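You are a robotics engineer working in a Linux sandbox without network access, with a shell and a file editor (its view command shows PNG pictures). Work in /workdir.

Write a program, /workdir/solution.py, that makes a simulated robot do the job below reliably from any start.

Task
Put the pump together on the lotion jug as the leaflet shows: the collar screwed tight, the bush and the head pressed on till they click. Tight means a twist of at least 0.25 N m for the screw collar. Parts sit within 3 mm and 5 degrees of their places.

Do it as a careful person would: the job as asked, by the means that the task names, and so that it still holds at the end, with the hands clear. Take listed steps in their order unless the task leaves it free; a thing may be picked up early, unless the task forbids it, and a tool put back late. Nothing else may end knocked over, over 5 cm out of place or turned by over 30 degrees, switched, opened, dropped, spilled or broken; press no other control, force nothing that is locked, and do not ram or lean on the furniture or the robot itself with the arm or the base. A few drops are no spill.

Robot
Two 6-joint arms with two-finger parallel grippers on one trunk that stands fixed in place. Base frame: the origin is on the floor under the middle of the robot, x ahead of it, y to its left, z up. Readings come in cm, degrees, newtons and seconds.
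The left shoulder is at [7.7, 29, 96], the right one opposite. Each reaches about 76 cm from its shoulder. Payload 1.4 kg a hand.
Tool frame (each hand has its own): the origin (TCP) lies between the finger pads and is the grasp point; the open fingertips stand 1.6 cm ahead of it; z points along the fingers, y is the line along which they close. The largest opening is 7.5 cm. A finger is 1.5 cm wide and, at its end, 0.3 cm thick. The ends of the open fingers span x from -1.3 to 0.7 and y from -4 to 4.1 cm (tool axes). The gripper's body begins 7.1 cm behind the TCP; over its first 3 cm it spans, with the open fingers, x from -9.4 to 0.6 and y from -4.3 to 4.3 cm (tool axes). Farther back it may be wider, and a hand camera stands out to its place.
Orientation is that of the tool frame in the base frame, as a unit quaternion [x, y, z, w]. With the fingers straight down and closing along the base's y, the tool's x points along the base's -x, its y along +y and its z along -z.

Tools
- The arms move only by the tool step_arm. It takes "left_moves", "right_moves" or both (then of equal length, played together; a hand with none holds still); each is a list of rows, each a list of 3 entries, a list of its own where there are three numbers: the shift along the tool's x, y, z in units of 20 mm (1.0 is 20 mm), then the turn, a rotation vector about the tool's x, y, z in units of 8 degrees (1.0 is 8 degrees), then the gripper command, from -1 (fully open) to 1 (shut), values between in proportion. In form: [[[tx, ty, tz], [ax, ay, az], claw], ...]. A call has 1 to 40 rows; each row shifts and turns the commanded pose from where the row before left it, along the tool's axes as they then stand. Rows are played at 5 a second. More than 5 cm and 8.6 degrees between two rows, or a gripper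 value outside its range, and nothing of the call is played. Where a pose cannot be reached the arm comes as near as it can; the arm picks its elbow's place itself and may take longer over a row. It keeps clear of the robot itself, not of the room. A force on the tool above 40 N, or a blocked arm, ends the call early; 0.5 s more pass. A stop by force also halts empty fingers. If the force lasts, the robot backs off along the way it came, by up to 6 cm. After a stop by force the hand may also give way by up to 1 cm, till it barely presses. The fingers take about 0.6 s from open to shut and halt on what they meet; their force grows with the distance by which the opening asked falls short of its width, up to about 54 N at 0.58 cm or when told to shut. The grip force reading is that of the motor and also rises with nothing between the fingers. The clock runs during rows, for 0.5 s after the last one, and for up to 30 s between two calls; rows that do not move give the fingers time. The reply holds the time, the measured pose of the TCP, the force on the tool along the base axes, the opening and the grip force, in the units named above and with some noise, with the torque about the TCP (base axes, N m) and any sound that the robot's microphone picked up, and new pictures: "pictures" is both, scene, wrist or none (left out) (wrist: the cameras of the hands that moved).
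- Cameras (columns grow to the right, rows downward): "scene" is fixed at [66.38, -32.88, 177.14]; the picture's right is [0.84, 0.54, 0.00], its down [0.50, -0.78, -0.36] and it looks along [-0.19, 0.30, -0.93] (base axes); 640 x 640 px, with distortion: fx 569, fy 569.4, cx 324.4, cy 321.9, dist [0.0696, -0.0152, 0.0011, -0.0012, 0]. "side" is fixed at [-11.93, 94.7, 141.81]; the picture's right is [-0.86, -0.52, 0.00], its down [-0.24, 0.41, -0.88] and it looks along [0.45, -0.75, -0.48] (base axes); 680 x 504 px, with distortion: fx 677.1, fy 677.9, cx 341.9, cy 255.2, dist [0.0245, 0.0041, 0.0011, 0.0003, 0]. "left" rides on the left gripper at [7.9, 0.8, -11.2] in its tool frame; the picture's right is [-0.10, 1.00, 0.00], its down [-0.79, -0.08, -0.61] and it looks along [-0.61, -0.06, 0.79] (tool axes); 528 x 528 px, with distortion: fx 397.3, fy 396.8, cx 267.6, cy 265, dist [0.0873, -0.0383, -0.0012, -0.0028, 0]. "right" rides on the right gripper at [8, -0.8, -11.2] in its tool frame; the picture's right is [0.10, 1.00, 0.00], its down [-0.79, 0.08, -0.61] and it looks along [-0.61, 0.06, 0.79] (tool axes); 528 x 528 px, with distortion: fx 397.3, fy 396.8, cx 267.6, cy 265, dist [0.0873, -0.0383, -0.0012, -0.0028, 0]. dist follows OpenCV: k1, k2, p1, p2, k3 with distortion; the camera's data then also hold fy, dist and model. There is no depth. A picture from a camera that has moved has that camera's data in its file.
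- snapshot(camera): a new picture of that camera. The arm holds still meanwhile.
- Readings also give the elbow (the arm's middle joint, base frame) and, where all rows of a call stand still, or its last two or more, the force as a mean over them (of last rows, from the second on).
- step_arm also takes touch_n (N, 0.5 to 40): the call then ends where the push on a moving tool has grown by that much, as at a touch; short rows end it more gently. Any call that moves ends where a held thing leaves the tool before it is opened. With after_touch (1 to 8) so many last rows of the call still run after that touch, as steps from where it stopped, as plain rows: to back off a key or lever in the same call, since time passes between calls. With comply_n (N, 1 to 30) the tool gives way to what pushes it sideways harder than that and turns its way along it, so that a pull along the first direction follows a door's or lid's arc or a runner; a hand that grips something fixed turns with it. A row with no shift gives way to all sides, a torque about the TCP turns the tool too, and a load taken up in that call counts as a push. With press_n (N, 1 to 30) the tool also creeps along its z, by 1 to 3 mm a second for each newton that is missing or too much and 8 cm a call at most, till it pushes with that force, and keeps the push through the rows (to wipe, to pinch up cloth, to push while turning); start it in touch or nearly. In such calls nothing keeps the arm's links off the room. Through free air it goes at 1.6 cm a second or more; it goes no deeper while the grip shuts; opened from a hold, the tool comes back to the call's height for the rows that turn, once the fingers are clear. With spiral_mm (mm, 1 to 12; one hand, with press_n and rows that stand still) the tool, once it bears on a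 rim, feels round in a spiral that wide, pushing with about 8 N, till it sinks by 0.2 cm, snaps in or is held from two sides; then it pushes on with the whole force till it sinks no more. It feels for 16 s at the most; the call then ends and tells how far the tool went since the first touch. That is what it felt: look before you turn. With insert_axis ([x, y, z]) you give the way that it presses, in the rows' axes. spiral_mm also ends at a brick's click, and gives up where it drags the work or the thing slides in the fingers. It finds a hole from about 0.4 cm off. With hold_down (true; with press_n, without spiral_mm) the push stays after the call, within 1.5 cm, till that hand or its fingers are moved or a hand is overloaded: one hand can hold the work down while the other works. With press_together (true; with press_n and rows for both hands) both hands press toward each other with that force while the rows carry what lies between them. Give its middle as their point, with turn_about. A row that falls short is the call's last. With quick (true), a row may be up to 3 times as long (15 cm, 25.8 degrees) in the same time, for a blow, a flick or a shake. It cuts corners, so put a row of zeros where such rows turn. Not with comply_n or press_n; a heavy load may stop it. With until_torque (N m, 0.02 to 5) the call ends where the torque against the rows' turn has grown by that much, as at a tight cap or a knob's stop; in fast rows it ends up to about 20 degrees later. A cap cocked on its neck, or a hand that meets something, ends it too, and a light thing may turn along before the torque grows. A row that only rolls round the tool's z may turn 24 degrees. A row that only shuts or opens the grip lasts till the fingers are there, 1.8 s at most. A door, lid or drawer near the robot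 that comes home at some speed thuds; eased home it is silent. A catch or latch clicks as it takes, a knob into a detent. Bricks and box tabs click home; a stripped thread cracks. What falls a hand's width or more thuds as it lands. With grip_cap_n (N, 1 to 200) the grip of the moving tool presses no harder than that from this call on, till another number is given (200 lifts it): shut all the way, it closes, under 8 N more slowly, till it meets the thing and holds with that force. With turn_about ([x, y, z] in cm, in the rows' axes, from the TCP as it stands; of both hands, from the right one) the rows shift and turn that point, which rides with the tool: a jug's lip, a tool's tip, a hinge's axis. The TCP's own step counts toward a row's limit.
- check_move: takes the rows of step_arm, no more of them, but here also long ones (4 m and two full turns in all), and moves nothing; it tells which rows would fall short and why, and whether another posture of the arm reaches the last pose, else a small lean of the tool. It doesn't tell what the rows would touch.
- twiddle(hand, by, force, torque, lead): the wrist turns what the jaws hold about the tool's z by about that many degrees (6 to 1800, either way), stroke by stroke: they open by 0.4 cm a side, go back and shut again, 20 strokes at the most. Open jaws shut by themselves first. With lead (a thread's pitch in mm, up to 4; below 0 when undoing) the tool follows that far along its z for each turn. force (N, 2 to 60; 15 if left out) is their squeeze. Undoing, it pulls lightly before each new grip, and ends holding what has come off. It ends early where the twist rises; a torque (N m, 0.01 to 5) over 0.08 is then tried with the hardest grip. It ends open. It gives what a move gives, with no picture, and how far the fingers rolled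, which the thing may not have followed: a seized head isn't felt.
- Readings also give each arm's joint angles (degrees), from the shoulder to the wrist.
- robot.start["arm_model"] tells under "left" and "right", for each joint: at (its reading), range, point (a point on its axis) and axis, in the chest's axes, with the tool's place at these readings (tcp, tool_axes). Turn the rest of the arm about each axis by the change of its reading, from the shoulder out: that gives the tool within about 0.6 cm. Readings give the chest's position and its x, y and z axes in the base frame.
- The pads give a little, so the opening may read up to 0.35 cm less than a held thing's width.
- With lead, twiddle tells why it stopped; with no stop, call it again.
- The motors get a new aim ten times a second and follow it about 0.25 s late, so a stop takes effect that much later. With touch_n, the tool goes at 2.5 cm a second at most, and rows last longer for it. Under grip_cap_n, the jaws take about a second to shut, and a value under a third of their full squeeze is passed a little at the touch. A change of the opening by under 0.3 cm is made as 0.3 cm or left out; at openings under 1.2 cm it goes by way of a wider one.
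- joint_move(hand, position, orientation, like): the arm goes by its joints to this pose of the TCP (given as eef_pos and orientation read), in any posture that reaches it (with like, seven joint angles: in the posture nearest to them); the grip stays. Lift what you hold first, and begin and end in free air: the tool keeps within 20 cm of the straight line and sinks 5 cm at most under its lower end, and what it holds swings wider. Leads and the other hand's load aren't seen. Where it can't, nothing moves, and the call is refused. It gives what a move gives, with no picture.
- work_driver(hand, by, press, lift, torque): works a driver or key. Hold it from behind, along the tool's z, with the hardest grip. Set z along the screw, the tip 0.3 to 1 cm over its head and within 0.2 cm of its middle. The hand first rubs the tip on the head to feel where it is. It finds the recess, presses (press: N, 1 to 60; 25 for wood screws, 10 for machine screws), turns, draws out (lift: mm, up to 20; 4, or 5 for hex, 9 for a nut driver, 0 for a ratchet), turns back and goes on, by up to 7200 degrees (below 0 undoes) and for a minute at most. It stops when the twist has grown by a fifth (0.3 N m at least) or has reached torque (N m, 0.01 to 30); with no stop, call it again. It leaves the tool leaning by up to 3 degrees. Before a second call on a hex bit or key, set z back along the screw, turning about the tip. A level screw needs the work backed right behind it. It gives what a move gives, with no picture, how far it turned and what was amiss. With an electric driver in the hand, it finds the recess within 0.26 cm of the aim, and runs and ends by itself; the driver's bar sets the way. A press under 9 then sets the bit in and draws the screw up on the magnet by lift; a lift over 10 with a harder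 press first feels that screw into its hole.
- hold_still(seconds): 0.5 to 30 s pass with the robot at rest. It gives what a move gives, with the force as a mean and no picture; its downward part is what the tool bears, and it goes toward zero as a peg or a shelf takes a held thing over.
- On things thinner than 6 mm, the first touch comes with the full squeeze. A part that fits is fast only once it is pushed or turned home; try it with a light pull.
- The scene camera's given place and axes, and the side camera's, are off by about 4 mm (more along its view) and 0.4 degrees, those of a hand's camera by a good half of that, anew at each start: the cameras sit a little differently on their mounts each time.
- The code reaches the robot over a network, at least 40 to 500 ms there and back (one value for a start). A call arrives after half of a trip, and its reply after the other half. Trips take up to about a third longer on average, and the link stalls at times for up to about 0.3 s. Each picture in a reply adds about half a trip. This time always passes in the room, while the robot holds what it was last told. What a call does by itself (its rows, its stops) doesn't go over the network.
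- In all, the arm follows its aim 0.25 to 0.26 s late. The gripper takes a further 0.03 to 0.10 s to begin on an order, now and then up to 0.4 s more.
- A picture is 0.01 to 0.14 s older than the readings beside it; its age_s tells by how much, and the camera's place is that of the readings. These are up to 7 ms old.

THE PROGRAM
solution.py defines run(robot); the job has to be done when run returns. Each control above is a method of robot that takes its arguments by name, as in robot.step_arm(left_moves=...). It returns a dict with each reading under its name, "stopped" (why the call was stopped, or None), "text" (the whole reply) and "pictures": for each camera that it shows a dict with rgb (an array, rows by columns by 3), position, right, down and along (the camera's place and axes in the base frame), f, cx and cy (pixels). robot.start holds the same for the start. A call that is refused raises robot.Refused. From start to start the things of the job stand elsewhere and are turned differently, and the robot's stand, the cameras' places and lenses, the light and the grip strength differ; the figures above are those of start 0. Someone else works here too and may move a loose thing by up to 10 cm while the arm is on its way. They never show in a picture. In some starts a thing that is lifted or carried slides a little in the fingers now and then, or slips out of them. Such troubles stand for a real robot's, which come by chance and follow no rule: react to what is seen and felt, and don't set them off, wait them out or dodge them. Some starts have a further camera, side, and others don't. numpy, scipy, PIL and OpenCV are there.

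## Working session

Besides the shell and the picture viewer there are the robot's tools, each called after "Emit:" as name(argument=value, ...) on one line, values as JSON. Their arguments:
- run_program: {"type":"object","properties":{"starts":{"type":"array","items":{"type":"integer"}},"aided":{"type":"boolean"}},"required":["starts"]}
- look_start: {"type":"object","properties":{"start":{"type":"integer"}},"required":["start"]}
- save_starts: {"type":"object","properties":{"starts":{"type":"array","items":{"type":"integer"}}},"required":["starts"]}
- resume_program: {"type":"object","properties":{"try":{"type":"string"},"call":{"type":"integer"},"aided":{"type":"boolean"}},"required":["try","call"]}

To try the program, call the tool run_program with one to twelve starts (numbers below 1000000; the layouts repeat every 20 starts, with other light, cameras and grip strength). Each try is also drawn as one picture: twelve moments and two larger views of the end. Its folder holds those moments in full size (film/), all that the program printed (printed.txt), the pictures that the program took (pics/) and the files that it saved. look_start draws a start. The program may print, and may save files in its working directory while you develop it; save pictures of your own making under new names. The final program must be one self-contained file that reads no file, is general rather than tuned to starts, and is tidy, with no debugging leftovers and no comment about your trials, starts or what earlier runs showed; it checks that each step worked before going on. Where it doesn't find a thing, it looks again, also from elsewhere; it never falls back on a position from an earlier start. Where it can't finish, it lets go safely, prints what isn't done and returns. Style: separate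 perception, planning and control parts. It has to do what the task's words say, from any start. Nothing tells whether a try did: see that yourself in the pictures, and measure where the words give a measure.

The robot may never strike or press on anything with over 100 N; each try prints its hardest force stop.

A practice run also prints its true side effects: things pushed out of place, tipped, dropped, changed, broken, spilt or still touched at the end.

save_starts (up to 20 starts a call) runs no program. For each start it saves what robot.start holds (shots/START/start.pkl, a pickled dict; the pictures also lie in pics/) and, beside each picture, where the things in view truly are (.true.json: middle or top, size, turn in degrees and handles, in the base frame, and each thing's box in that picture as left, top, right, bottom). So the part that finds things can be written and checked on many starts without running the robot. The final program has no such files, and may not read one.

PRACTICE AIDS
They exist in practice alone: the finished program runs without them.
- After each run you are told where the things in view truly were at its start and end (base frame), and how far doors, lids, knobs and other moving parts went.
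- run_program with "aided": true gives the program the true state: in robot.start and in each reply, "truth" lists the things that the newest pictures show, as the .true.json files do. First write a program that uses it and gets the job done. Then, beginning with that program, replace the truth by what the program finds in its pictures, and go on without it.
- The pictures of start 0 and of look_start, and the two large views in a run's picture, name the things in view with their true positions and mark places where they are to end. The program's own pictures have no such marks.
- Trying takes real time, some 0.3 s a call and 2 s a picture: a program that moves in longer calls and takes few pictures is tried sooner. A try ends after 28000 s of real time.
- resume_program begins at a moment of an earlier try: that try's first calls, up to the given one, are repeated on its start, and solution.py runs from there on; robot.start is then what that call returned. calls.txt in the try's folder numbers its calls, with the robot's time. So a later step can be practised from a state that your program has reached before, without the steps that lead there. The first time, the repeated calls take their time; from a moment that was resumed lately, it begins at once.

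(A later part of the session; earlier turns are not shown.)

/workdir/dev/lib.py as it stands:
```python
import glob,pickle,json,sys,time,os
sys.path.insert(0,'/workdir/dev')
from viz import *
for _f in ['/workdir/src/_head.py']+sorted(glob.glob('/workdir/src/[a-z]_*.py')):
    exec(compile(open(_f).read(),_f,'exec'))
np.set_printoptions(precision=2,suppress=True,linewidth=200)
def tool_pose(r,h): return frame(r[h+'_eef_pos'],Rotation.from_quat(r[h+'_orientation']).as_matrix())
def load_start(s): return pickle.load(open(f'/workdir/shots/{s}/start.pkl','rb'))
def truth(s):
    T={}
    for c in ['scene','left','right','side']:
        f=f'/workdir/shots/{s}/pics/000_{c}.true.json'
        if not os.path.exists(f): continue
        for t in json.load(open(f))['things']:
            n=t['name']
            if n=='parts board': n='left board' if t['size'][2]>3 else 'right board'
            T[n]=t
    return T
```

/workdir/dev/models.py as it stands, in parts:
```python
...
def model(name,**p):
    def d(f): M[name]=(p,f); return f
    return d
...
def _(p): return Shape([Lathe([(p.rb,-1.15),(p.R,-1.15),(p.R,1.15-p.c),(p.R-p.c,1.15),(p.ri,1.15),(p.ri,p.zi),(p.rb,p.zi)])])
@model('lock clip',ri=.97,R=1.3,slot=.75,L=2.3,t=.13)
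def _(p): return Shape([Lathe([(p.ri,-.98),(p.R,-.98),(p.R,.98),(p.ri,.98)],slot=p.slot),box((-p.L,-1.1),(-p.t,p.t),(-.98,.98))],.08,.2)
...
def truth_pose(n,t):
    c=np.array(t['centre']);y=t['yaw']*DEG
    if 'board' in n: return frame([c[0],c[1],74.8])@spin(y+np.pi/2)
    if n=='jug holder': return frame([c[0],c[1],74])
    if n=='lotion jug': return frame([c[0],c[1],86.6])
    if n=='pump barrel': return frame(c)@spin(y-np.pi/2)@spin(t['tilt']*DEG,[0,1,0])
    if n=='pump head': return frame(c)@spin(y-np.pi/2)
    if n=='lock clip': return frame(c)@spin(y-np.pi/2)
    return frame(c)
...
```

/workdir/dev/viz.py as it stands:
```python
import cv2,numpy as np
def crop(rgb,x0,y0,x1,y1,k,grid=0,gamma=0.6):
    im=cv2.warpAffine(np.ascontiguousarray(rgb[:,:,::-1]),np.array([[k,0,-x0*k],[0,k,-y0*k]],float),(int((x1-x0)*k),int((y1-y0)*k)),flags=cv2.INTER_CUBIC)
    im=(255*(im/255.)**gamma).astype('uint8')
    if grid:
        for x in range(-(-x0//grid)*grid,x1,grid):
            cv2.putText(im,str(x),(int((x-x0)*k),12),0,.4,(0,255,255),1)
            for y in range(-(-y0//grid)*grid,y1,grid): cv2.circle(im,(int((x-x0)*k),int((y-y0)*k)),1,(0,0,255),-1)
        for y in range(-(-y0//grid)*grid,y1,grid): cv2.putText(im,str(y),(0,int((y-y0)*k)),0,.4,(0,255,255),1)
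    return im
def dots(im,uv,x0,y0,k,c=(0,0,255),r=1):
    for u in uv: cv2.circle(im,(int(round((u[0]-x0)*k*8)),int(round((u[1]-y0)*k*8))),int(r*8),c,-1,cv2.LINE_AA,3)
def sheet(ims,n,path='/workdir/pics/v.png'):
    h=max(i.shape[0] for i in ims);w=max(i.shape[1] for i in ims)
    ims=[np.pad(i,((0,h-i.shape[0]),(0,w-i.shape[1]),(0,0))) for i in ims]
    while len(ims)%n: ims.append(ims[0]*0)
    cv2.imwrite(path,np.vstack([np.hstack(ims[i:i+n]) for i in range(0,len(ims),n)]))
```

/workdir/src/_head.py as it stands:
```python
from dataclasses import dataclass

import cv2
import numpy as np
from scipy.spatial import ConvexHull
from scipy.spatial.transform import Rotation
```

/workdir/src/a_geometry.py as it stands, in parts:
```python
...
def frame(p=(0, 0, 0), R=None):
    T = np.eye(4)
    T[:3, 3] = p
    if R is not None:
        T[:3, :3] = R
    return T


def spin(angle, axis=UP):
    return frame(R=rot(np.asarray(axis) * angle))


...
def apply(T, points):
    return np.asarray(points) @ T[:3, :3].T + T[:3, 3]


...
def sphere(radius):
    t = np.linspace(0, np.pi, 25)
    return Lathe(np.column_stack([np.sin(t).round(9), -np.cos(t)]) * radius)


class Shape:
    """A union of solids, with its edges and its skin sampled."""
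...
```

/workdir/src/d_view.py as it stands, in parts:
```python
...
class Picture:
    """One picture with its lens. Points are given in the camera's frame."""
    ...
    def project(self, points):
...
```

```bash
cd /workdir; cat dev/ba.py dev/fitshapes.py dev/showba.py dev/fitfinger.py; cat dev/params.json | tr -d ' \n'; echo; cat solution.py
```

```text
from scipy.spatial import cKDTree
def shape_jac(builder,par,keys,pick=None):
    """per edge sample: displacement per unit parameter"""
    get=(lambda p:builder(p)) if pick is None else (lambda p:builder(p)[pick])
    S=get(par); D=np.zeros((len(S.edges),3,len(keys)))
    f=lambda E:np.c_[E[:,0],.3*(E[:,2]+E[:,3])]
    for i,k in enumerate(keys):
        q=NS(par);q[k]+=.01; S2=get(q)
        j=cKDTree(f(S2.edges)).query(f(S.edges))[1]
        d=S2.edges[j,0]-S.edges[:,0]; t=S2.edges[j,1]; d-=t*np.sum(d*t,1)[:,None]
        d[np.linalg.norm(d,axis=1)>.03]=0
        D[:,:,i]=d/.01
    return S,D
def observe(pic,S,D,pose,hidden,width,rim_only=False,relief=None):
    o=Outline(pic,S,pose,hidden,most=500)
    if len(o)<8: return None
    px,n,flow=o.seen_at(pose)
    off,w=(relief or pic.plain).peaks(px,n,int(np.ceil(2.5*width)))
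    m=w/(1+(off/width)**2)**2; k=m.argmax(1); r=np.arange(len(k))
    J=np.einsum('ni,nij->nj',n,flow)
    Js=np.einsum('ni,nij->nj',J[:,:3]@pose[:3,:3],D[o.index])
    W=m[r,k]*(o.rim if rim_only else o.weights)
    return J,Js,off[r,k],W,px,n
def rel_jac(Tc,Tb):
    """steps of body and camera (world axes, own origins) -> step of the body in the camera frame"""
    R=Tc[:3,:3].T; B=np.zeros((6,6));B[:3,:3]=B[3:,3:]=R
    C=-B.copy(); C[:3,3:]=R@skew(Tb[:3,3]-Tc[:3,3])
    return B,C
import sys;sys.path.insert(0,'/workdir/dev')
from lib import *
exec(open('/workdir/dev/models.py').read());exec(open('/workdir/dev/ba.py').read())
MT=pickle.load(open('/workdir/dev/mounts.pkl','rb'))
names=[n for n in M if n!='finger']
FS=build('finger'); SPR=Shape([rod(1.25,(0,0,-2.25),(0,0,2.25))])
V=[];B={};B0={};X={}
for run,s in [a.split(':') for a in sys.argv[1:]]:
    s=int(s);T=truth(s)
    for n in names:
        if n in T and (T[n]['tilt']==0 or n=='pump barrel'): B[run,n]=truth_pose(n,T[n])
    X[run]=[(SPR,frame(T['pump spring']['centre']))]
    for l in pickle.load(open(f'/workdir/runs/{run}/log.pkl','rb')):
        h=l[1]
        if h not in('left','right'): continue
        p=Picture(l[2]['pictures'][h]);tool=p.told_pose@inv(MOUNT[h])
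        V.append(NS(p=p,run=run,h=h,mount=MT[s,h],w=l[3][h+'_grip_width'],tool=tool,T=tool@MT[s,h],name=l[0],q=joint_angles(l[3],h),s=s))
for n in ('pump head','lock clip'):
    for k in B:
        if k[1]==n: B[k]=B[k]@frame([0,0,0])
B0={k:v.copy() for k,v in B.items()}
def hidden(v,S,me):
    occ=[(f,inv(v.mount)@frame([0,s*v.w/2,0])) for f,s in zip(FS,(1,-1))]+[(CARR,inv(v.mount))]
    occ+=[(S[n],inv(v['T'])@B[r,n]) for r,n in B if r==v.run and n!=me]+[(x,inv(v['T'])@t) for x,t in X[v.run]]
    def f(P):
        h=np.zeros(len(P),bool)
        for sh,T in occ:
            Ti=inv(T);h|=sh.blocks(apply(Ti,P),Ti[:3,3])
        return h
    return f
S={n:build(n) for n in names}
cache='/workdir/dev/ba_cache.pkl';C=pickle.load(open(cache,'rb')) if os.path.exists(cache) else {}
for i,v in enumerate(V):
    key=(v.run,tuple(v.tool[:3,3].round(2)))
    if key in C: v['T']=C[key];continue
    # all bodies as one, for the first alignment
    class All: pass
    a=All();ed=[];cr=[]
    for (r,n),T in B.items():
        if r!=v.run: continue
        o=Outline(v.p,S[n],inv(v['T'])@T,hidden(v,S,n),most=120)
        if not len(o): continue
        e=S[n].edges[o.index]@T[:3,:3].T;e[:,0]+=T[:3,3];ed.append(e)
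    a.edges=np.concatenate(ed);a.spacing=9;a.blocks=lambda P,e:np.zeros(len(P),bool);a.outline=lambda e,a=a:(np.arange(len(a.edges)),np.ones(len(a.edges),bool))
    tcp=v.tool[:3,3];a.edges[:,0]-=tcp
    Cv=np.diag([.4]*3+[2*DEG]*3)**2
    f=Fitter(v.p,v.p.plain,a,inv(v['T'])@frame(tcp),Cv,lambda P:np.zeros(len(P),bool)).best(5)
    v['T']=frame(tcp)@inv(f.pose);print(i,v.name,round(f.support,2),gap(v.tool,v['T']@inv(v.mount))*[1,1,1,57,57,57])
for k in B:
    if k in C: B[k]=C[k]
keys={n:list(PAR[n]) for n in names};ix={};N=0
for n in names: ix[n]=N;N+=len(keys[n])
for k in B: ix[k]=N;N+=6
for i in range(len(V)): ix[i]=N;N+=6
for it,width in enumerate((3,2,1.5,1,1,.7,.7) if not C else (1.5,1,.7,.7)):
    SD={n:shape_jac(M[n][1],PAR[n],keys[n]) for n in names};S={n:SD[n][0] for n in names}
    H=np.zeros((N,N));b=np.zeros(N);res={n:[] for n in names}
    for i,v in enumerate(V):
        v['dots']=[]
        for (r,n),T in B.items():
            if r!=v.run: continue
            o=observe(v.p,*SD[n],inv(v['T'])@T,hidden(v,S,n),width)
            if o is None: continue
            J,Js,rr,W,px,nn=o;Bj,Cj=rel_jac(v['T'],T);v['dots'].append(px)
            A=np.c_[Js,J@Bj,J@Cj];I=np.r_[ix[n]+np.arange(len(keys[n])),ix[r,n]+np.arange(6),ix[i]+np.arange(6)].astype(int)
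            W=W/width**2/4;H[np.ix_(I,I)]+=(A.T*W)@A;b[I]+=(A.T*W)@rr;res[n]+=list(rr[W*width**2*4>.05])
        I=ix[i]+np.arange(6);P=np.diag(1/np.array([1.]*3+[5*DEG]*3)**2);H[np.ix_(I,I)]+=P;b[I]+=P@gap(v['T'],v.tool@v.mount)
    for n in names:
        for j,k in enumerate(keys[n]): H[ix[n]+j,ix[n]+j]+=1/.2**2;b[ix[n]+j]+=(M[n][0][k]-PAR[n][k])/.2**2
    for k,T in B.items():
        sg={'pump barrel':[.3,.3,.03,.02,.02,.03],'pump head':[1,1,.03,.002,.002,.02],'lock clip':[1,1,.03,.002,.002,.02],'pump piston':[.1,.1,.02,.002,.002,.002]}.get(k[1],[.04,.04,.02,.001,.001,.006])
        I=ix[k]+np.arange(6);P=np.diag(1/np.array(sg)**2);H[np.ix_(I,I)]+=P;b[I]+=P@gap(T,B0[k])
    x=np.linalg.solve(H,b)
    for n in names:
        for j,k in enumerate(keys[n]): PAR[n][k]+=float(np.clip(x[ix[n]+j],-.15,.15))
    for k in B: B[k]=nudge(B[k],x[ix[k]:ix[k]+6])
    for i,v in enumerate(V): v['T']=nudge(v['T'],x[ix[i]:ix[i]+6])
    print(it,{n.split()[1]:round(float(np.std(r)),2) for n,r in res.items() if r})
sd=np.sqrt(np.diag(np.linalg.inv(H)))
for n in names: print(n,' '.join('%s=%.3f%s'%(k,PAR[n][k],'?' if sd[ix[n]+j]>.03 else '') for j,k in enumerate(keys[n])))
for k in B: print(k,gap(B0[k],B[k])*[1,1,1,57,57,57])
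for i,v in enumerate(V): C[v.run,tuple(v.tool[:3,3].round(2))]=v['T']
C.update(B);pickle.dump(C,open(cache,'wb'));json.dump(PAR,open(PF,'w'))
pickle.dump([dict(h=v.h,s=v.s,run=v.run,q=v.q,tool=v.tool,true=v['T']@inv(v.mount),name=v.name,dots=v.dots,rgb=v.p.rgb,cov=np.linalg.inv(H)[ix[i]:ix[i]+6,ix[i]:ix[i]+6],cam=v['T']) for i,v in enumerate(V)],open('/workdir/dev/ba_out.pkl','wb'))
import sys;sys.path.insert(0,'/workdir/dev')
from viz import *
import pickle
V=pickle.load(open('/workdir/dev/ba_out.pkl','rb'));ims=[]
for i in sys.argv[1:]:
    v=V[int(i)];im=crop(v['rgb'],140,30,400,290,2.0,gamma=.7)
    for d in v['dots']: dots(im,d,140,30,2.0,r=.7)
    ims.append(im[::-1,::-1])
sheet(ims,4)
import sys;sys.path.insert(0,'/workdir/dev')
from lib import *
exec(open('/workdir/dev/models.py').read());exec(open('/workdir/dev/ba.py').read())
V=[];G={}
for l in pickle.load(open('/workdir/runs/005_start0/log.pkl','rb'))[:14]:
    V.append((Picture(l[2]['pictures'][l[1]]),(0,l[1]),l[3][l[1]+'_grip_width']))
for s in range(1,20):
    st=load_start(s)
    for h in('left','right'): V.append((Picture(st['pictures'][h]),(s,h),7.5))
G={g:MOUNT[g[1]].copy() for _,g,_ in V}; gi={g:i for i,g in enumerate(G)}
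keys=list(FP);par=PAR['finger'];p0=NS(FP)
Cm=np.diag([.2]*3+[.25*DEG]*3)**2
def hid(Tc): return lambda P:(apply(Tc,P)[:,2]<-5.0)|(P[:,1]/P[:,2]>.25)
both=Shape([Hull(x.corners()+[0,s*3.75,0]) for s in(1,-1) for x in finger(par,s)])
for p,g,w in V:
    if w==7.5:
        T=inv(G[g]); _,C=rel_jac(G[g],np.eye(4))
        G[g]=inv(Fitter(p,p.plain,both,T,C@Cm@C.T*1.5,hid(G[g])).best().pose)
for it,width in enumerate((4,3,2,1.5,1,1,.7,.7,.7)):
    SD=[shape_jac(M['finger'][1],par,keys,k) for k in(0,1)]
    n=len(keys)+6*len(G);H=np.zeros((n,n));b=np.zeros(n);res=[]
    for p,g,w in V:
        for (S,D),s in zip(SD,(1,-1)):
            Tb=frame([0,s*w/2,0]);o=observe(p,S,D,inv(G[g])@Tb,hid(G[g]),width,True)
            if o is None or w<1: continue
            J,Js,r,W,px,nn=o;A=np.zeros((len(r),n));A[:,:len(keys)]=Js
            i=len(keys)+6*gi[g];A[:,i:i+6]=J@rel_jac(G[g],Tb)[1]
            W=W/width**2/4;H+=(A.T*W)@A;b+=(A.T*W)@r;res+=list(r[W>W.max()*.1])
    for i,k in enumerate(keys): H[i,i]+=1/.3**2;b[i]+=(p0[k]-par[k])/.3**2
    for g in G:
        i=len(keys)+6*gi[g];H[i:i+6,i:i+6]+=np.linalg.inv(Cm);b[i:i+6]+=np.linalg.inv(Cm)@gap(G[g],MOUNT[g[1]])
    x=np.linalg.solve(H,b)
    for i,k in enumerate(keys): par[k]+=x[i]
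    for g in G: i=len(keys)+6*gi[g];G[g]=nudge(G[g],x[i:i+6])
    print(it,np.std(res),len(res))
print({k:round(v,3) for k,v in par.items()})
E=np.array([gap(MOUNT[g[1]],G[g]) for g in G])*[1,1,1,57,57,57];print(E[:2],E.mean(0),E.std(0))
json.dump(PAR,open(PF,'w'));pickle.dump(G,open('/workdir/dev/mounts.pkl','wb'))
ims=[]
for p,g,w in (V[0],V[11]):
    im=crop(p.rgb,60,180,480,400,2.4)
    for (S,D),s in zip(SD,(1,-1)):
        o=observe(p,S,D,inv(G[g])@frame([0,s*w/2,0]),hid(G[g]),width,True);dots(im,o[4],60,180,2.4,r=.8)
    ims.append(im)
sheet(ims,2)
{"neckgasket":{"ri":1.715609495604268},"pumpbarrel":{"rt":0.48113652040001986,"zt":-2.053961566537403,"rc":0.48151690787593776,"zc":-1.086219977300676,"r":1.6107034893320633,"zf":4.8795959495422885,"zg":5.251690429122781,"ri":1.35,"rr":1.6385402970797711,"ch":0.1,"ct":0.09484397636931921},"steelball":{},"blueball":{},"pumppiston":{"r":0.903958107145872,"ri":0.6522665342164224,"z1":-2.2993145074793655,"c":0.10891949144387747,"cb":0.17913280939286533,"ct":0.039274540227277374,"R":1.307577872231672},"guidebush":{"ri":0.9429078969577757,"r":1.2542297237251179,"z":-0.07908142949141854,"c":0.0903818046609191,"cb":0.04478745131931652,"R":1.5909509293241473},"screwcollar":{"ri":1.643361271946233,"R":2.6952562445419734,"c":0.1184271710105789,"zi":1.1465754580317027,"rb":2.4628096978212426},"lockclip":{"ri":1.1647963057304047,"R":1.2610679343411286,"slot":0.8521848334858625,"L":2.391738565952477,"t":0.00030092103106010956},"pumphead":{"r":1.1927567426632375,"z1":0.05193917060130709,"R":1.9370960644090611,"z2":0.9518542354034516,"z3":1.2614543455188278,"rs":0.4260151849453866,"x1":4.444640157954479,"za":0.6002128711262968,"zb":0.3071626489717838,"x2":5.2706049982538765,"zc":-0.45243319222087747},"lotionjug":{"ri":1.739150468599052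,"r":2.1384919721019244,"rt":2.2,"zr":-1.9342051632134174,"zs":-2.28414067678379,"rr":2.5973526671634537,"hx":5.083383641205278,"cr":1.9361479338099215,"zb":-3.9111264249289963,"h1":4.979434999260561,"z1":-3.108722367848395,"h2":2.808216384443319,"z2":-2.369160314873595},"jugholder":{"h":7.467227211374896},"leftboard":{"h":12.759077328704333,"tx":6.089397360711194,"ty":-6.027944485305941,"tr":1.0557700777521584,"ti":0.5284485421817451,"th":3.3908081925596227,"rx":6.0824258862097444,"ry":4.997183332759983,"rr":1.879093879634608,"ri":1.3952875336410944,"rh":0.46151876132641534,"px":-3.9645920491744873,"py":7.9829029178122815,"pr":0.7732747982705048,"ph":1.151784516056654,"sx":-7.973391956552613,"sy":1.0036238984225039,"sr":0.6921356623720724,"si":0.39292040736958334,"sh":0.6170006477010583,"gy":1.3086351898383315,"gw":0.2677801124124929,"gl":2.215614467731423},"rightboard":{"h":12.726472932923869,"px":7.058843740674365,"py":-5.615858652548797,"pr":0.874485227099878,"ph":1.1169108635320268,"sx":-7.98182243564096,"sy":-0.5111744080810319,"sr":0.634526902585951,"si":0.32716218931076374,"sh":0.6088687858707158},"finger":{"xn":0.6681090836213295,"xm":0.5719573993462267,"xo":0.7055549918643518,"zt":1.4417091805891447,"t0":0.2750514619650931,"xd":-0.40814215821217975,"xe":-1.5483228024969906,"z1":-0.9967925804179901,"t1":0.7701685999099884,"xf":-2.5009558768017173,"t2":2.3181174421707054,"xg":-5.593588601385577,"i0":-0.0043111082035723145,"ie":0.010399181586753087,"i1":0.02755149186591849,"i2":0.3286290307628717}}
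import numpy as np, cv2, pickle, os, time, sys
from scipy.spatial.transform import Rotation as Rot
np.set_printoptions(precision=2, suppress=True, linewidth=200)
DOWN=np.diag([-1.,1,-1])
def Rz(d): return Rot.from_euler('z',d,degrees=True).as_matrix()
def Ry(d): return Rot.from_euler('y',d,degrees=True).as_matrix()
def Rx(d): return Rot.from_euler('x',d,degrees=True).as_matrix()
def rv(R): return np.degrees(Rot.from_matrix(R).as_rotvec())
def vr(v): return Rot.from_rotvec(np.radians(v)).as_matrix()
class Bot:
    def __init__(s,robot):
        s.r=robot; s.last=robot.start; s.g={'left':-1,'right':-1}; s.log=[]
    def pose(s,h):
        return np.array(s.last[h+'_eef_pos']),Rot.from_quat(s.last[h+'_orientation']).as_matrix()
    def rows(s,p0,R0,p1,R1,g,step=2.5,ang=7,n=None):
        w=rv(R0.T@R1); d=p1-p0
        n=n or int(max(1,np.ceil(np.linalg.norm(d)/step),np.ceil(np.linalg.norm(w)/ang)))
        out=[];R=R0
        for i in range(n):
            out.append([list(R.T@d/n/2),list(w/n/8),g]); R=R@vr(w/n)
        return out
    def step(s,h,rows,**k):
        k.setdefault('pictures','none')
        for i in range(0,len(rows),40):
            s.last=s.r.step_arm(**{h+'_moves':[[[float(x) for x in a],[float(x) for x in b],float(c)] for a,b,c in rows[i:i+40]]},**k)
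            if s.last['stopped']: print('STOP',s.last['stopped']); break
        return s.last
    def move(s,h,p,R,**k):
        p0,R0=s.pose(h); kk={a:k.pop(a) for a in ('step','ang','n') if a in k}
        s.step(h,s.rows(p0,R0,np.array(p,float),R,s.g[h],**kk),**k)
        p1,R1=s.pose(h)
        print('move',h,'t',s.last['time'],'aim',np.array(p,float),'err',p1-p,'rot',rv(R1@R.T),'F',s.last[h+'_force'],'q',s.last[h+'_joint angles'])
        return s.last
    def snap(s,c,name):
        r=s.r.snapshot(camera=c)
        s.log.append((name,c,{k:v for k,v in r.items()},{k:v for k,v in s.last.items() if k!='pictures'}))
        return r
    def save(s): pickle.dump(s.log,open('log.pkl','wb'))
class Kin:
    def __init__(s,m,chest=(0,0,96.)):
        k=[0,1,3,4,5,6]
        s.at=np.array(m['at'])[k]; s.rng=np.array(m['range'])[k]
        s.pt=np.array(m['point'])[k]+chest; a=np.array(m['axis'])[k]; s.ax=a/np.linalg.norm(a,axis=1)[:,None]
        s.tcp=np.array(m['tcp'])+chest
        s.R0=Rot.from_matrix(np.array(m['tool_axes']).T).as_matrix()
    def fk(s,q,jac=False):
        R=np.eye(3);t=np.zeros(3);P=[];A=[]
        for i in range(6):
            P.append(R@s.pt[i]+t);A.append(R@s.ax[i])
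            Ri=cv2.Rodrigues(s.ax[i]*np.radians(q[i]-s.at[i]))[0]
            t=R@(s.pt[i]-Ri@s.pt[i])+t;R=R@Ri
        p=R@s.tcp+t;R=R@s.R0
        if not jac: return p,R
        P=np.array(P);A=np.array(A)
        return p,R,np.vstack([np.cross(A,p-P).T*np.pi/180,A.T]),P
    def ik(s,p,R,q0=None,margin=2):
        q=np.array(q0 if q0 is not None else [0,40,60,60,90,0],float)
        for it in range(60):
            pp,RR,J,_=s.fk(q,True)
            e=np.r_[p-pp,np.degrees(cv2.Rodrigues(R@RR.T)[0].ravel())]
            if np.abs(e).max()<0.01: break
            W=np.array([1,1,1,.3,.3,.3])
            J=J*W[:,None]
            dq=np.linalg.solve(J.T@J+1e-4*np.eye(6),J.T@(e*W))
            dq*=min(1,20/np.abs(dq).max())
            q=np.clip(q+dq,s.rng[:,0]+margin,s.rng[:,1]-margin)
        return q,np.abs(e).max()<0.05
def tool(az,tilt,roll=0): return Rz(az)@Ry(-tilt)@DOWN@Rz(roll)
class Bot2(Bot):
    def __init__(s,robot):
        super().__init__(robot); s.K={h:Kin(robot.start['arm_model'][h]) for h in ('left','right')}
    def q(s,h): return np.array(s.last[h+'_joint angles'])[[0,1,3,4,5,6]]
    def az(s,h,p): return np.degrees(np.arctan2(p[1]-(30 if h=='left' else -30),p[0]-6))
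    def go(s,h,p,R,**k):
        p=np.array(p,float)
        q,ok=s.K[h].ik(p,R,s.q(h))
        if not ok: print('UNREACH',h,p); return False
        q0=s.q(h); n=int(np.ceil(np.abs(q-q0).max()/4))+1
        pa,Ra=s.K[h].fk(q0); rows=[]
        for i in range(1,n+1):
            pb,Rb=s.K[h].fk(q0+(q-q0)*i/n); rows+=s.rows(pa,Ra,pb,Rb,s.g[h],step=4.5,ang=8); pa,Ra=pb,Rb
        s.step(h,rows,**k)
        s.move(h,p,R)
        return True
def run(robot):
    b=Bot2(robot); rng=np.random.default_rng(1)
    T={}
    def upd(r):
        for t in r['truth'] if isinstance(r['truth'],list) else r['truth']['things']: T[t['name']]=np.array(t['centre'])
    upd(robot.start)
    def via(h,p,R):
        if not b.K[h].ik(p,R,b.q(h))[1]: return False
        pp,RR=b.pose(h)
        if np.linalg.norm((pp-p)[:2])>7 and min(pp[2],p[2])<93:
            b.go(h,[pp[0],pp[1],max(pp[2],95)],tool(b.az(h,pp),35)); b.go(h,[p[0],p[1],max(p[2],95)],tool(b.az(h,p),35))
        return b.go(h,p,R)
    for h in ('left','right'): b.go(h,[28,45 if h=='left' else -45,100],tool(0,10))
    b.snap('scene','s')
    for h,names in (('left',['neck gasket','pump spring','pump piston','pump barrel']),('right',['screw collar','guide bush','pump head','lock clip'])):
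        sg=1 if h=='left' else -1
        for x,y,z,az,t in ((32,40,102,0,5),(32,20,102,-10,5),(42,38,100,10,15),(42,18,100,-10,15),(32,5,102,-20,8)):
            if via(h,np.array([x,y*sg,z]),tool(az*sg,t)): upd(b.snap(h,'survey'))
        if 'lotion jug' not in T: T['lotion jug']=np.array([45,-2,80.9])
        for n in names+['lotion jug']:
            c=T[n].copy()
            if n=='lotion jug': c[2]=87
            for tilt,daz,back in ((5,-45,7),(25,0,8),(15,45,7))+(((45,0,9),(60,-20,9),(35,25,12)) if n=='lotion jug' else ()):
                for dt in (0,10,20,30):
                    R=tool(b.az(h,c)+daz*(1-dt/40),tilt+dt)
                    p=c-R@np.array([1.0,0,back]); 
                    p[2]=max(p[2],84)
                    if via(h,p,R): upd(b.snap(h,n)); break
        b.go(h,b.pose(h)[0]*[1,1,0]+[0,0,100],tool(b.az(h,b.pose(h)[0]),45))
        b.go(h,[28,45*sg,100],tool(0,10))
    b.save()
```

View /workdir/start0/pics/000_scene.png

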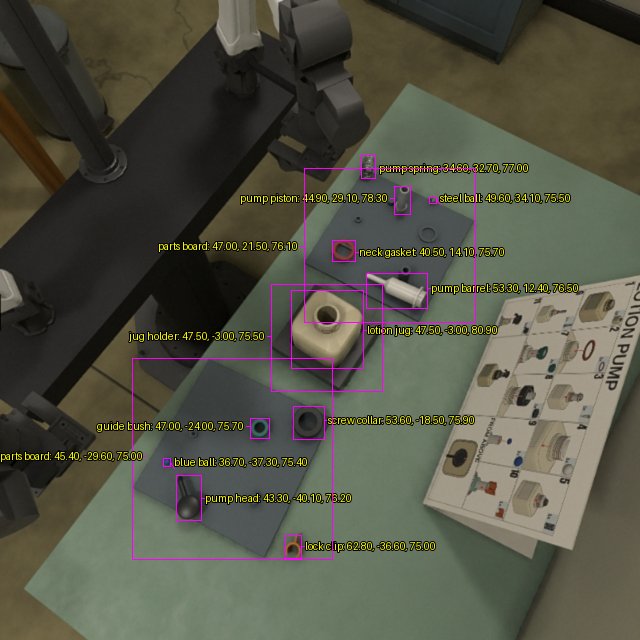

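```bash
cd /workdir; export OMP_NUM_THREADS=1; cat > dev/t3.py <<'E'
import sys;sys.path.insert(0,'/workdir/dev')
from lib import *
for s in (0,2,5,8,16):
    T=truth(s)
    print('---',s)
    for n,t in T.items(): print(n,{k:v for k,v in t.items() if k not in('name','box')})
    if s: 
        L=pickle.load(open(f'/workdir/runs/006_start{s}/log.pkl','rb'))
        print([(i,l[0][-6:]) for i,l in enumerate(L)])
E
python3 dev/t3.py | cut -c1-900
```

```text
--- 0
neck gasket {'centre': [40.5, 14.1, 75.7], 'size': [4.4, 4.4, 0.3], 'yaw': -87.0, 'tilt': 0, 'foot_top_z': [75.6, 75.9]}
pump barrel {'centre': [53.3, 12.4, 76.5], 'size': [4.4, 4.4, 12.1], 'yaw': 94.0, 'tilt': 84, 'foot_top_z': [73.7, 79.3]}
steel ball {'centre': [49.6, 34.1, 75.5], 'size': [1.4, 1.4, 1.4], 'yaw': -85.0, 'tilt': 0, 'foot_top_z': [74.8, 76.2]}
pump spring {'centre': [34.6, 32.7, 77.0], 'size': [2.5, 2.5, 4.5], 'yaw': -92.0, 'tilt': 0, 'foot_top_z': [74.8, 79.3]}
pump piston {'centre': [44.9, 29.1, 78.3], 'size': [2.6, 2.6, 7.0], 'yaw': 63.0, 'tilt': 0, 'foot_top_z': [74.8, 81.8]}
blue ball {'centre': [36.7, -37.3, 75.4], 'size': [1.2, 1.2, 1.2], 'yaw': -35.0, 'tilt': 0, 'foot_top_z': [74.8, 76.0]}
lock clip {'centre': [62.8, -36.6, 75.0], 'size': [2.6, 3.3, 2.0], 'yaw': 19.0, 'tilt': 0, 'foot_top_z': [74.0, 75.9]}
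guide bush {'centre': [47.0, -24.0, 75.7], 'size': [3.2, 3.2, 1.8], 'yaw': 98.0, 'tilt': 0, 'foot_top_z': [74.8, 76.6]}
screw collar {'centre': [53.6, -18.5, 75.9], 'size': [5.4, 5.4, 2.3], 'yaw': 55.0, 'tilt': 0, 'foot_top_z': [74.8, 77.1]}
pump head {'centre': [43.3, -40.1, 76.2], 'size': [3.8, 7.5, 2.8], 'yaw': -123.0, 'tilt': 0, 'foot_top_z': [74.8, 77.6]}
left board {'centre': [47.0, 21.5, 76.1], 'size': [25.6, 25.6, 4.2], 'yaw': -87.0, 'tilt': 0, 'foot_top_z': [74.0, 78.2]}
lotion jug {'centre': [47.5, -3.0, 80.9], 'size': [10.4, 10.4, 11.5], 'yaw': -90.0, 'tilt': 0, 'foot_top_z': [75.1, 86.6]}
jug holder {'centre': [47.5, -3.0, 75.5], 'size': [15.0, 15.0, 3.0], 'yaw': -90.0, 'tilt': 0, 'foot_top_z': [74.0, 77.0]}
right board {'centre': [45.4, -29.6, 75.0], 'size': [25.6, 25.6, 2.0], 'yaw': -83.0, 'tilt': 0, 'foot_top_z': [74.0, 76.0]}
--- 2
neck gasket {'centre': [28.4, 20.1, 75.7], 'size': [4.4, 4.4, 0.3], 'yaw': -94.0, 'tilt': 0, 'foot_top_z': [75.6, 75.9]}
pump barrel {'centre': [49.9, 37.2, 76.4], 'size': [4.4, 4.4, 12.1], 'yaw': 31.0, 'tilt': 92, 'foot_top_z': [74.0, 78.8]}
steel ball {'centre': [31.1, 30.6, 75.5], 'size': [1.4, 1.4, 1.4], 'yaw': -147.0, 'tilt': 0, 'foot_top_z': [74.8, 76.2]}
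pump spring {'centre': [48.3, 28.7, 77.0], 'size': [2.5, 2.5, 4.5], 'yaw': 16.0, 'tilt': 0, 'foot_top_z': [74.8, 79.3]}
pump piston {'centre': [37.7, 27.1, 78.3], 'size': [2.6, 2.6, 7.0], 'yaw': -4.0, 'tilt': 0, 'foot_top_z': [74.8, 81.8]}
blue ball {'centre': [32.8, -26.8, 75.4], 'size': [1.2, 1.2, 1.2], 'yaw': 0.0, 'tilt': 0, 'foot_top_z': [74.8, 76.0]}
lock clip {'centre': [35.5, -32.3, 75.8], 'size': [2.6, 3.3, 2.0], 'yaw': 159.0, 'tilt': 0, 'foot_top_z': [74.8, 76.7]}
guide bush {'centre': [36.9, -11.2, 75.6], 'size': [3.2, 3.2, 1.8], 'yaw': 178.0, 'tilt': 90, 'foot_top_z': [73.4, 77.8]}
screw collar {'centre': [29.3, -18.8, 75.9], 'size': [5.4, 5.4, 2.3], 'yaw': 73.0, 'tilt': 0, 'foot_top_z': [74.8, 77.1]}
pump head {'centre': [44.2, -31.2, 76.2], 'size': [3.8, 7.5, 2.8], 'yaw': 54.0, 'tilt': 0, 'foot_top_z': [74.8, 77.6]}
lotion jug {'centre': [37.5, 2.0, 80.9], 'size': [10.4, 10.4, 11.5], 'yaw': -90.0, 'tilt': 0, 'foot_top_z': [75.1, 86.6]}
jug holder {'centre': [37.5, 2.0, 75.5], 'size': [15.0, 15.0, 3.0], 'yaw': -90.0, 'tilt': 0, 'foot_top_z': [74.0, 77.0]}
right board {'centre': [37.4, -26.0, 75.0], 'size': [25.6, 25.6, 2.0], 'yaw': -97.0, 'tilt': 0, 'foot_top_z': [74.0, 76.0]}
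left board {'centre': [35.9, 26.6, 76.1], 'size': [25.6, 25.6, 4.2], 'yaw': -94.0, 'tilt': 0, 'foot_top_z': [74.0, 78.2]}
[(0, 's'), (1, 'survey'), (2, 'survey'), (3, 'survey'), (4, 'survey'), (5, 'survey'), (6, 'gasket'), (7, 'gasket'), (8, 'gasket'), (9, 'spring'), (10, 'spring'), (11, 'spring'), (12, 'piston'), (13, 'piston'), (14, 'piston'), (15, 'barrel'), (16, 'barrel'), (17, 'barrel'), (18, 'on jug'), (19, 'on jug'), (20, 'on jug'), (21, 'on jug'), (22, 'on jug'), (23, 'on jug'), (24, 'survey'), (25, 'survey'), (26, 'survey'), (27, 'survey'), (28, 'survey'), (29, 'collar'), (30, 'collar'), (31, 'collar'), (32, 'e bush'), (33, 'e bush'), (34, 'e bush'), (35, 'p head'), (36, 'p head'), (37, 'p head'), (38, 'k clip'), (39, 'k clip'), (40, 'k clip'), (41, 'on jug'), (42, 'on jug'), (43, 'on jug'), (44, 'on jug'), (45, 'on jug'), (46, 'on jug')]
--- 5
neck gasket {'centre': [34.0, 29.8, 75.7], 'size': [4.4, 4.4, 0.3], 'yaw': -96.0, 'tilt': 0, 'foot_top_z': [75.6, 75.9]}
pump barrel {'centre': [57.2, 43.8, 75.8], 'size': [4.4, 4.4, 12.1], 'yaw': 76.0, 'tilt': 85, 'foot_top_z': [72.9, 78.7]}
steel ball {'centre': [37.2, 40.6, 75.5], 'size': [1.4, 1.4, 1.4], 'yaw': 71.0, 'tilt': 0, 'foot_top_z': [74.8, 76.2]}
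pump spring {'centre': [50.5, 19.8, 75.2], 'size': [2.5, 2.5, 4.5], 'yaw': 173.0, 'tilt': 90, 'foot_top_z': [73.7, 76.7]}
pump piston {'centre': [39.6, 33.7, 78.3], 'size': [2.6, 2.6, 7.0], 'yaw': -108.0, 'tilt': 0, 'foot_top_z': [74.8, 81.8]}
blue ball {'centre': [37.9, -17.3, 75.4], 'size': [1.2, 1.2, 1.2], 'yaw': -177.0, 'tilt': 0, 'foot_top_z': [74.8, 76.0]}
lock clip {'centre': [45.3, -21.7, 75.8], 'size': [2.6, 3.3, 2.0], 'yaw': 95.0, 'tilt': 0, 'foot_top_z': [74.8, 76.7]}
guide bush {'centre': [28.6, -20.5, 75.5], 'size': [3.2, 3.2, 1.8], 'yaw': 81.0, 'tilt': 68, 'foot_top_z': [73.1, 77.9]}
screw collar {'centre': [55.5, -34.3, 75.7], 'size': [5.4, 5.4, 2.3], 'yaw': 176.0, 'tilt': 12, 'foot_top_z': [73.8, 77.6]}
pump head {'centre': [55.5, -22.6, 75.4], 'size': [3.8, 7.5, 2.8], 'yaw': -87.0, 'tilt': 0, 'foot_top_z': [74.0, 76.8]}
left board {'centre': [41.7, 36.1, 76.1], 'size': [25.6, 25.6, 4.2], 'yaw': -96.0, 'tilt': 0, 'foot_top_z': [74.0, 78.2]}
lotion jug {'centre': [42.5, 7.0, 80.9], 'size': [10.4, 10.4, 11.5], 'yaw': -90.0, 'tilt': 0, 'foot_top_z': [75.1, 86.6]}
jug holder {'centre': [42.5, 7.0, 75.5], 'size': [15.0, 15.0, 3.0], 'yaw': -90.0, 'tilt': 0, 'foot_top_z': [74.0, 77.0]}
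right board {'centre': [43.0, -22.2, 75.0], 'size': [25.6, 25.6, 2.0], 'yaw': -92.0, 'tilt': 0, 'foot_top_z': [74.0, 76.0]}
[(0, 's'), (1, 'survey'), (2, 'survey'), (3, 'survey'), (4, 'survey'), (5, 'survey'), (6, 'gasket'), (7, 'gasket'), (8, 'gasket'), (9, 'spring'), (10, 'spring'), (11, 'spring'), (12, 'piston'), (13, 'piston'), (14, 'piston'), (15, 'barrel'), (16, 'barrel'), (17, 'barrel'), (18, 'on jug'), (19, 'on jug'), (20, 'on jug'), (21, 'on jug'), (22, 'on jug'), (23, 'on jug'), (24, 'survey'), (25, 'survey'), (26, 'survey'), (27, 'survey'), (28, 'survey'), (29, 'collar'), (30, 'collar'), (31, 'collar'), (32, 'e bush'), (33, 'e bush'), (34, 'e bush'), (35, 'p head'), (36, 'p head'), (37, 'p head'), (38, 'k clip'), (39, 'k clip'), (40, 'k clip'), (41, 'on jug'), (42, 'on jug'), (43, 'on jug'), (44, 'on jug'), (45, 'on jug'), (46, 'on jug')]
--- 8
neck gasket {'centre': [44.9, 20.8, 75.7], 'size': [4.4, 4.4, 0.3], 'yaw': -86.0, 'tilt': 0, 'foot_top_z': [75.6, 75.9]}
pump barrel {'centre': [76.9, 30.4, 75.7], 'size': [4.4, 4.4, 12.1], 'yaw': 159.0, 'tilt': 84, 'foot_top_z': [72.0, 79.4]}
steel ball {'centre': [62.5, 22.9, 75.5], 'size': [1.4, 1.4, 1.4], 'yaw': -8.0, 'tilt': 0, 'foot_top_z': [74.8, 76.2]}
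pump spring {'centre': [49.6, 28.0, 77.0], 'size': [2.5, 2.5, 4.5], 'yaw': -166.0, 'tilt': 0, 'foot_top_z': [74.8, 79.3]}
pump piston {'centre': [40.5, 35.2, 78.3], 'size': [2.6, 2.6, 7.0], 'yaw': 40.0, 'tilt': 0, 'foot_top_z': [74.8, 81.8]}
blue ball {'centre': [41.4, -39.3, 75.4], 'size': [1.2, 1.2, 1.2], 'yaw': -84.0, 'tilt': 0, 'foot_top_z': [74.8, 76.0]}
lock clip {'centre': [50.3, -30.3, 75.8], 'size': [2.6, 3.3, 2.0], 'yaw': -150.0, 'tilt': 0, 'foot_top_z': [74.8, 76.7]}
guide bush {'centre': [40.0, -34.5, 75.7], 'size': [3.2, 3.2, 1.8], 'yaw': -76.0, 'tilt': 0, 'foot_top_z': [74.8, 76.6]}
screw collar {'centre': [40.6, -26.2, 75.8], 'size': [5.4, 5.4, 2.3], 'yaw': -41.0, 'tilt': 15, 'foot_top_z': [73.8, 77.8]}
pump head {'centre': [68.5, -35.4, 75.3], 'size': [3.8, 7.5, 2.8], 'yaw': 114.0, 'tilt': 70, 'foot_top_z': [72.2, 78.3]}
lotion jug {'centre': [52.5, -3.0, 80.9], 'size': [10.4, 10.4, 11.5], 'yaw': -90.0, 'tilt': 0, 'foot_top_z': [75.1, 86.6]}
jug holder {'centre': [52.5, -3.0, 75.5], 'size': [15.0, 15.0, 3.0], 'yaw': -90.0, 'tilt': 0, 'foot_top_z': [74.0, 77.0]}
right board {'centre': [52.2, -35.6, 75.0], 'size': [25.6, 25.6, 2.0], 'yaw': -104.0, 'tilt': 0, 'foot_top_z': [74.0, 76.0]}
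left board {'centre': [51.4, 28.2, 76.1], 'size': [25.6, 25.6, 4.2], 'yaw': -86.0, 'tilt': 0, 'foot_top_z': [74.0, 78.2]}
[(0, 's'), (1, 'survey'), (2, 'survey'), (3, 'survey'), (4, 'survey'), (5, 'survey'), (6, 'gasket'), (7, 'gasket'), (8, 'gasket'), (9, 'spring'), (10, 'spring'), (11, 'spring'), (12, 'piston'), (13, 'piston'), (14, 'piston'), (15, 'barrel'), (16, 'on jug'), (17, 'on jug'), (18, 'on jug'), (19, 'on jug'), (20, 'on jug'), (21, 'on jug'), (22, 'survey'), (23, 'survey'), (24, 'survey'), (25, 'survey'), (26, 'survey'), (27, 'collar'), (28, 'collar'), (29, 'collar'), (30, 'e bush'), (31, 'e bush'), (32, 'e bush'), (33, 'p head'), (34, 'p head'), (35, 'p head'), (36, 'k clip'), (37, 'k clip'), (38, 'k clip'), (39, 'on jug'), (40, 'on jug'), (41, 'on jug'), (42, 'on jug'), (43, 'on jug'), (44, 'on jug')]
--- 16
neck gasket {'centre': [35.4, 17.3, 75.7], 'size': [4.4, 4.4, 0.3], 'yaw': -94.0, 'tilt': 0, 'foot_top_z': [75.6, 75.9]}
pump barrel {'centre': [53.9, 15.9, 76.4], 'size': [4.4, 4.4, 12.1], 'yaw': 122.0, 'tilt': 91, 'foot_top_z': [73.7, 79.1]}
steel ball {'centre': [48.4, 33.9, 75.5], 'size': [1.4, 1.4, 1.4], 'yaw': 108.0, 'tilt': 0, 'foot_top_z': [74.8, 76.2]}
pump spring {'centre': [35.8, 31.6, 77.0], 'size': [2.5, 2.5, 4.5], 'yaw': -80.0, 'tilt': 0, 'foot_top_z': [74.8, 79.3]}
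pump piston {'centre': [61.4, 34.0, 75.1], 'size': [2.6, 2.6, 7.0], 'yaw': 85.0, 'tilt': 94, 'foot_top_z': [73.1, 77.1]}
blue ball {'centre': [32.4, -38.4, 75.4], 'size': [1.2, 1.2, 1.2], 'yaw': -112.0, 'tilt': 0, 'foot_top_z': [74.8, 76.0]}
lock clip {'centre': [35.9, -27.5, 75.8], 'size': [2.6, 3.3, 2.0], 'yaw': -15.0, 'tilt': 0, 'foot_top_z': [74.8, 76.7]}
guide bush {'centre': [45.2, -20.7, 75.7], 'size': [3.2, 3.2, 1.8], 'yaw': 122.0, 'tilt': 0, 'foot_top_z': [74.8, 76.6]}
screw collar {'centre': [29.4, -31.3, 75.9], 'size': [5.4, 5.4, 2.3], 'yaw': -173.0, 'tilt': 18, 'foot_top_z': [73.9, 77.9]}
pump head {'centre': [58.3, -33.7, 75.4], 'size': [3.8, 7.5, 2.8], 'yaw': -177.0, 'tilt': 0, 'foot_top_z': [74.0, 76.8]}
lotion jug {'centre': [42.5, -3.0, 80.9], 'size': [10.4, 10.4, 11.5], 'yaw': -90.0, 'tilt': 0, 'foot_top_z': [75.1, 86.6]}
left board {'centre': [42.8, 23.8, 76.1], 'size': [25.6, 25.6, 4.2], 'yaw': -94.0, 'tilt': 0, 'foot_top_z': [74.0, 78.2]}
jug holder {'centre': [42.5, -3.0, 75.5], 'size': [15.0, 15.0, 3.0], 'yaw': -90.0, 'tilt': 0, 'foot_top_z': [74.0, 77.0]}
right board {'centre': [42.5, -32.0, 75.0], 'size': [25.6, 25.6, 2.0], 'yaw': -90.0, 'tilt': 0, 'foot_top_z': [74.0, 76.0]}
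[(0, 's'), (1, 'survey'), (2, 'survey'), (3, 'survey'), (4, 'survey'), (5, 'survey'), (6, 'gasket'), (7, 'gasket'), (8, 'gasket'), (9, 'spring'), (10, 'spring'), (11, 'spring'), (12, 'piston'), (13, 'piston'), (14, 'piston'), (15, 'barrel'), (16, 'barrel'), (17, 'barrel'), (18, 'on jug'), (19, 'on jug'), (20, 'on jug'), (21, 'on jug'), (22, 'on jug'), (23, 'on jug'), (24, 'survey'), (25, 'survey'), (26, 'survey'), (27, 'survey'), (28, 'survey'), (29, 'collar'), (30, 'collar'), (31, 'collar'), (32, 'e bush'), (33, 'e bush'), (34, 'e bush'), (35, 'p head'), (36, 'p head'), (37, 'p head'), (38, 'k clip'), (39, 'k clip'), (40, 'k clip'), (41, 'on jug'), (42, 'on jug'), (43, 'on jug'), (44, 'on jug'), (45, 'on jug'), (46, 'on jug')]
```

```bash
cd /workdir; export OMP_NUM_THREADS=1; cat > dev/t3.py <<'E'
import sys;sys.path.insert(0,'/workdir/dev')
from lib import *
ims=[]
for name in sys.argv[1:]:
  for s in (2,5,8,16):
    T=truth(s)
    L=pickle.load(open(f'/workdir/runs/006_start{s}/log.pkl','rb'))
    for l in L:
        if name in l[0]:
            p=Picture(l[2]['pictures'][l[1]]);c=p.project(apply(inv(p.told_pose),np.array(T[l[0]]['centre'])))
            w=75 if 'clip' in name or 'bush' in name else 110
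            ims.append(crop(p.rgb,int(c[0]-w),int(c[1]-w),int(c[0]+w),int(c[1]+w),130/w,gamma=.55)[::-1,::-1])
sheet(ims,6)
E
python3 dev/t3.py head clip
```

```text
(no output)
```

View /workdir/pics/v.png

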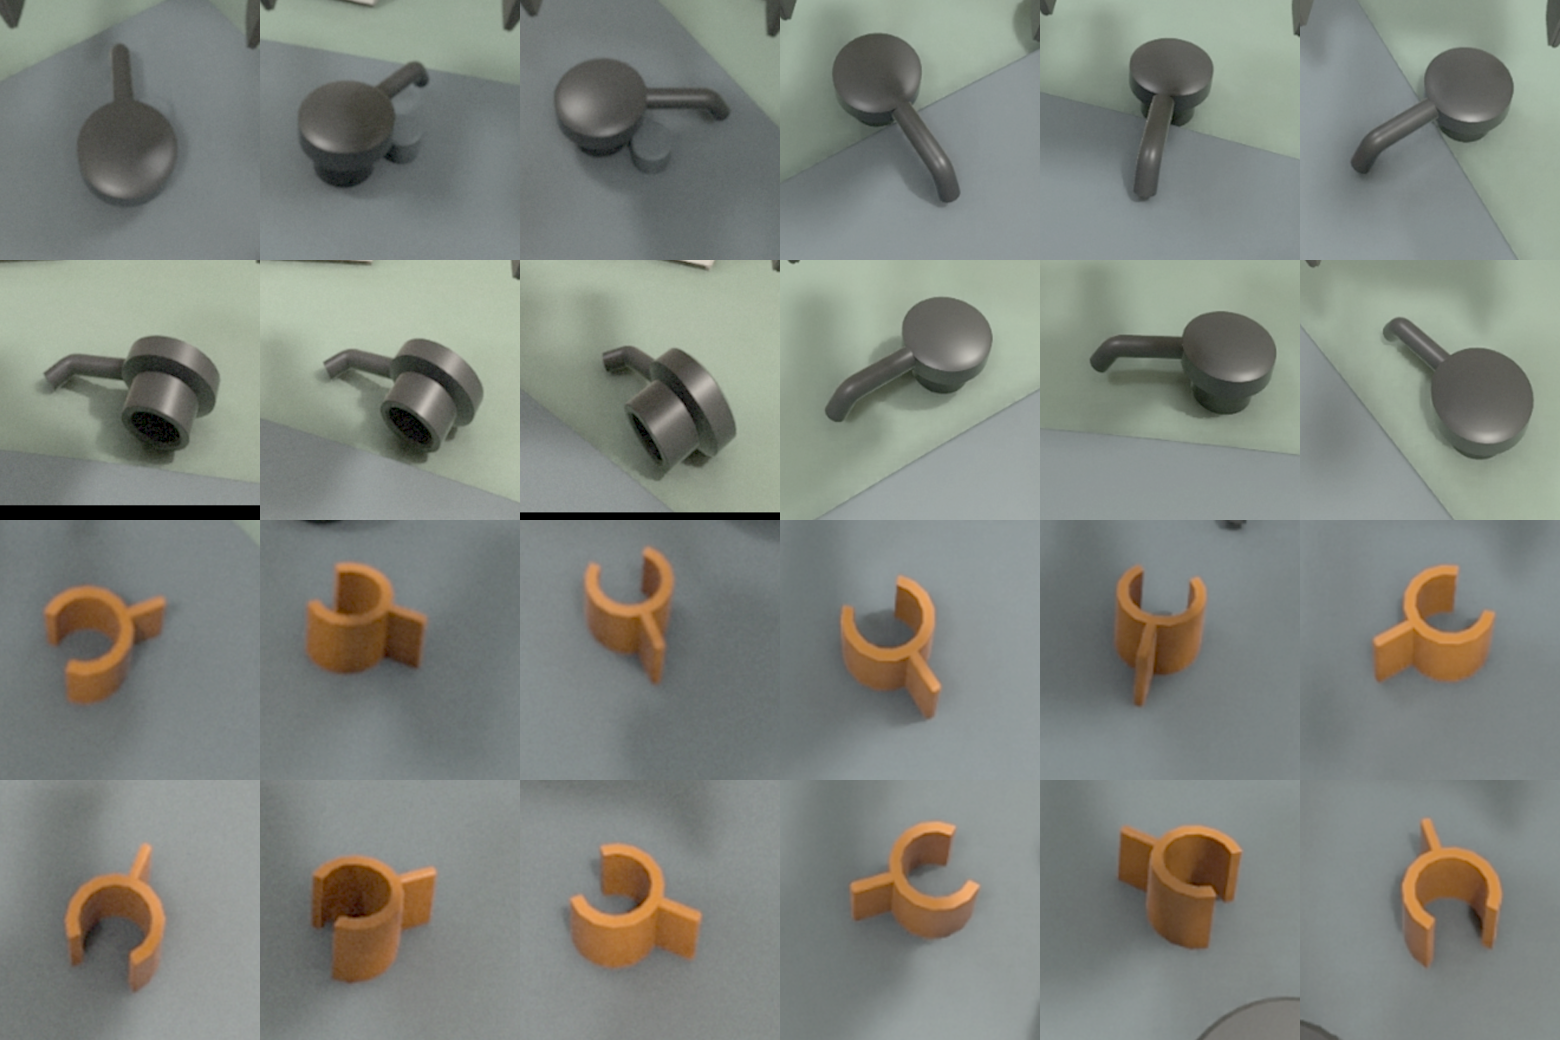

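```bash
cd /workdir; export OMP_NUM_THREADS=1; python3 - <<'E'
import json,re
p=json.load(open('dev/params.json'))
for n in('pump head','lock clip'): p.pop(n)
p['screw collar']['zi']=.85;p['screw collar']['rb']=2.3
json.dump(p,open('dev/params.json','w'))
s=open('dev/models.py').read()
s=s.replace("if n=='pump head': return frame(c)@spin(y-np.pi/2)","if n=='pump head': return frame(c)@spin(y-np.pi/2)@frame([-1.85,0,0])")
s=s.replace("if n=='lock clip': return frame(c)@spin(y-np.pi/2)","if n=='lock clip': return frame(c)@spin(y-np.pi/2)@frame([.72,0,0])")
s=s.replace("@model('lock clip',ri=.97,R=1.3,slot=.75,L=2.3,t=.13)","@model('lock clip',ri=.97,R=1.28,slot=.75,L=2.35,t=.13)")
open('dev/models.py','w').write(s)
s=open('dev/fitshapes.py').read()
s=s.replace("'pump head':[1,1,.03,.002,.002,.02],'lock clip':[1,1,.03,.002,.002,.02]","'pump head':[.15,.15,.03,.002,.002,.02],'lock clip':[.15,.15,.03,.002,.002,.02]")
s=s.replace("X[run]=[(SPR,frame(T['pump spring']['centre']))]","X[run]=[(SPR,frame(T['pump spring']['centre']))]+[(Shape([sphere(2.)],1,2),frame(T[n]['centre'])) for n in T if T[n]['tilt'] and n!='pump barrel']")
s=s.replace("if h not in('left','right'): continue","if h not in('left','right') or (run=='004_start0' and len(V)>=999): continue")
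open('dev/fitshapes.py','w').write(s)
E
rm dev/ba_cache.pkl; time python3 dev/fitshapes.py 006_start2:2 006_start5:5 006_start8:8 006_start16:16 > /tmp/o.txt; awk 'NR%6==0' /tmp/o.txt | head -30 | cut -c1-120; tail -n 72 /tmp/o.txt | cut -c1-330
```

```text
bash:  1683 Killed                     python3 dev/fitshapes.py 006_start2:2 006_start5:5 006_start8:8 006_start16:16 > /tmp/o.txt

real	1m24.798s
user	0m11.507s
sys	0m19.972s
```

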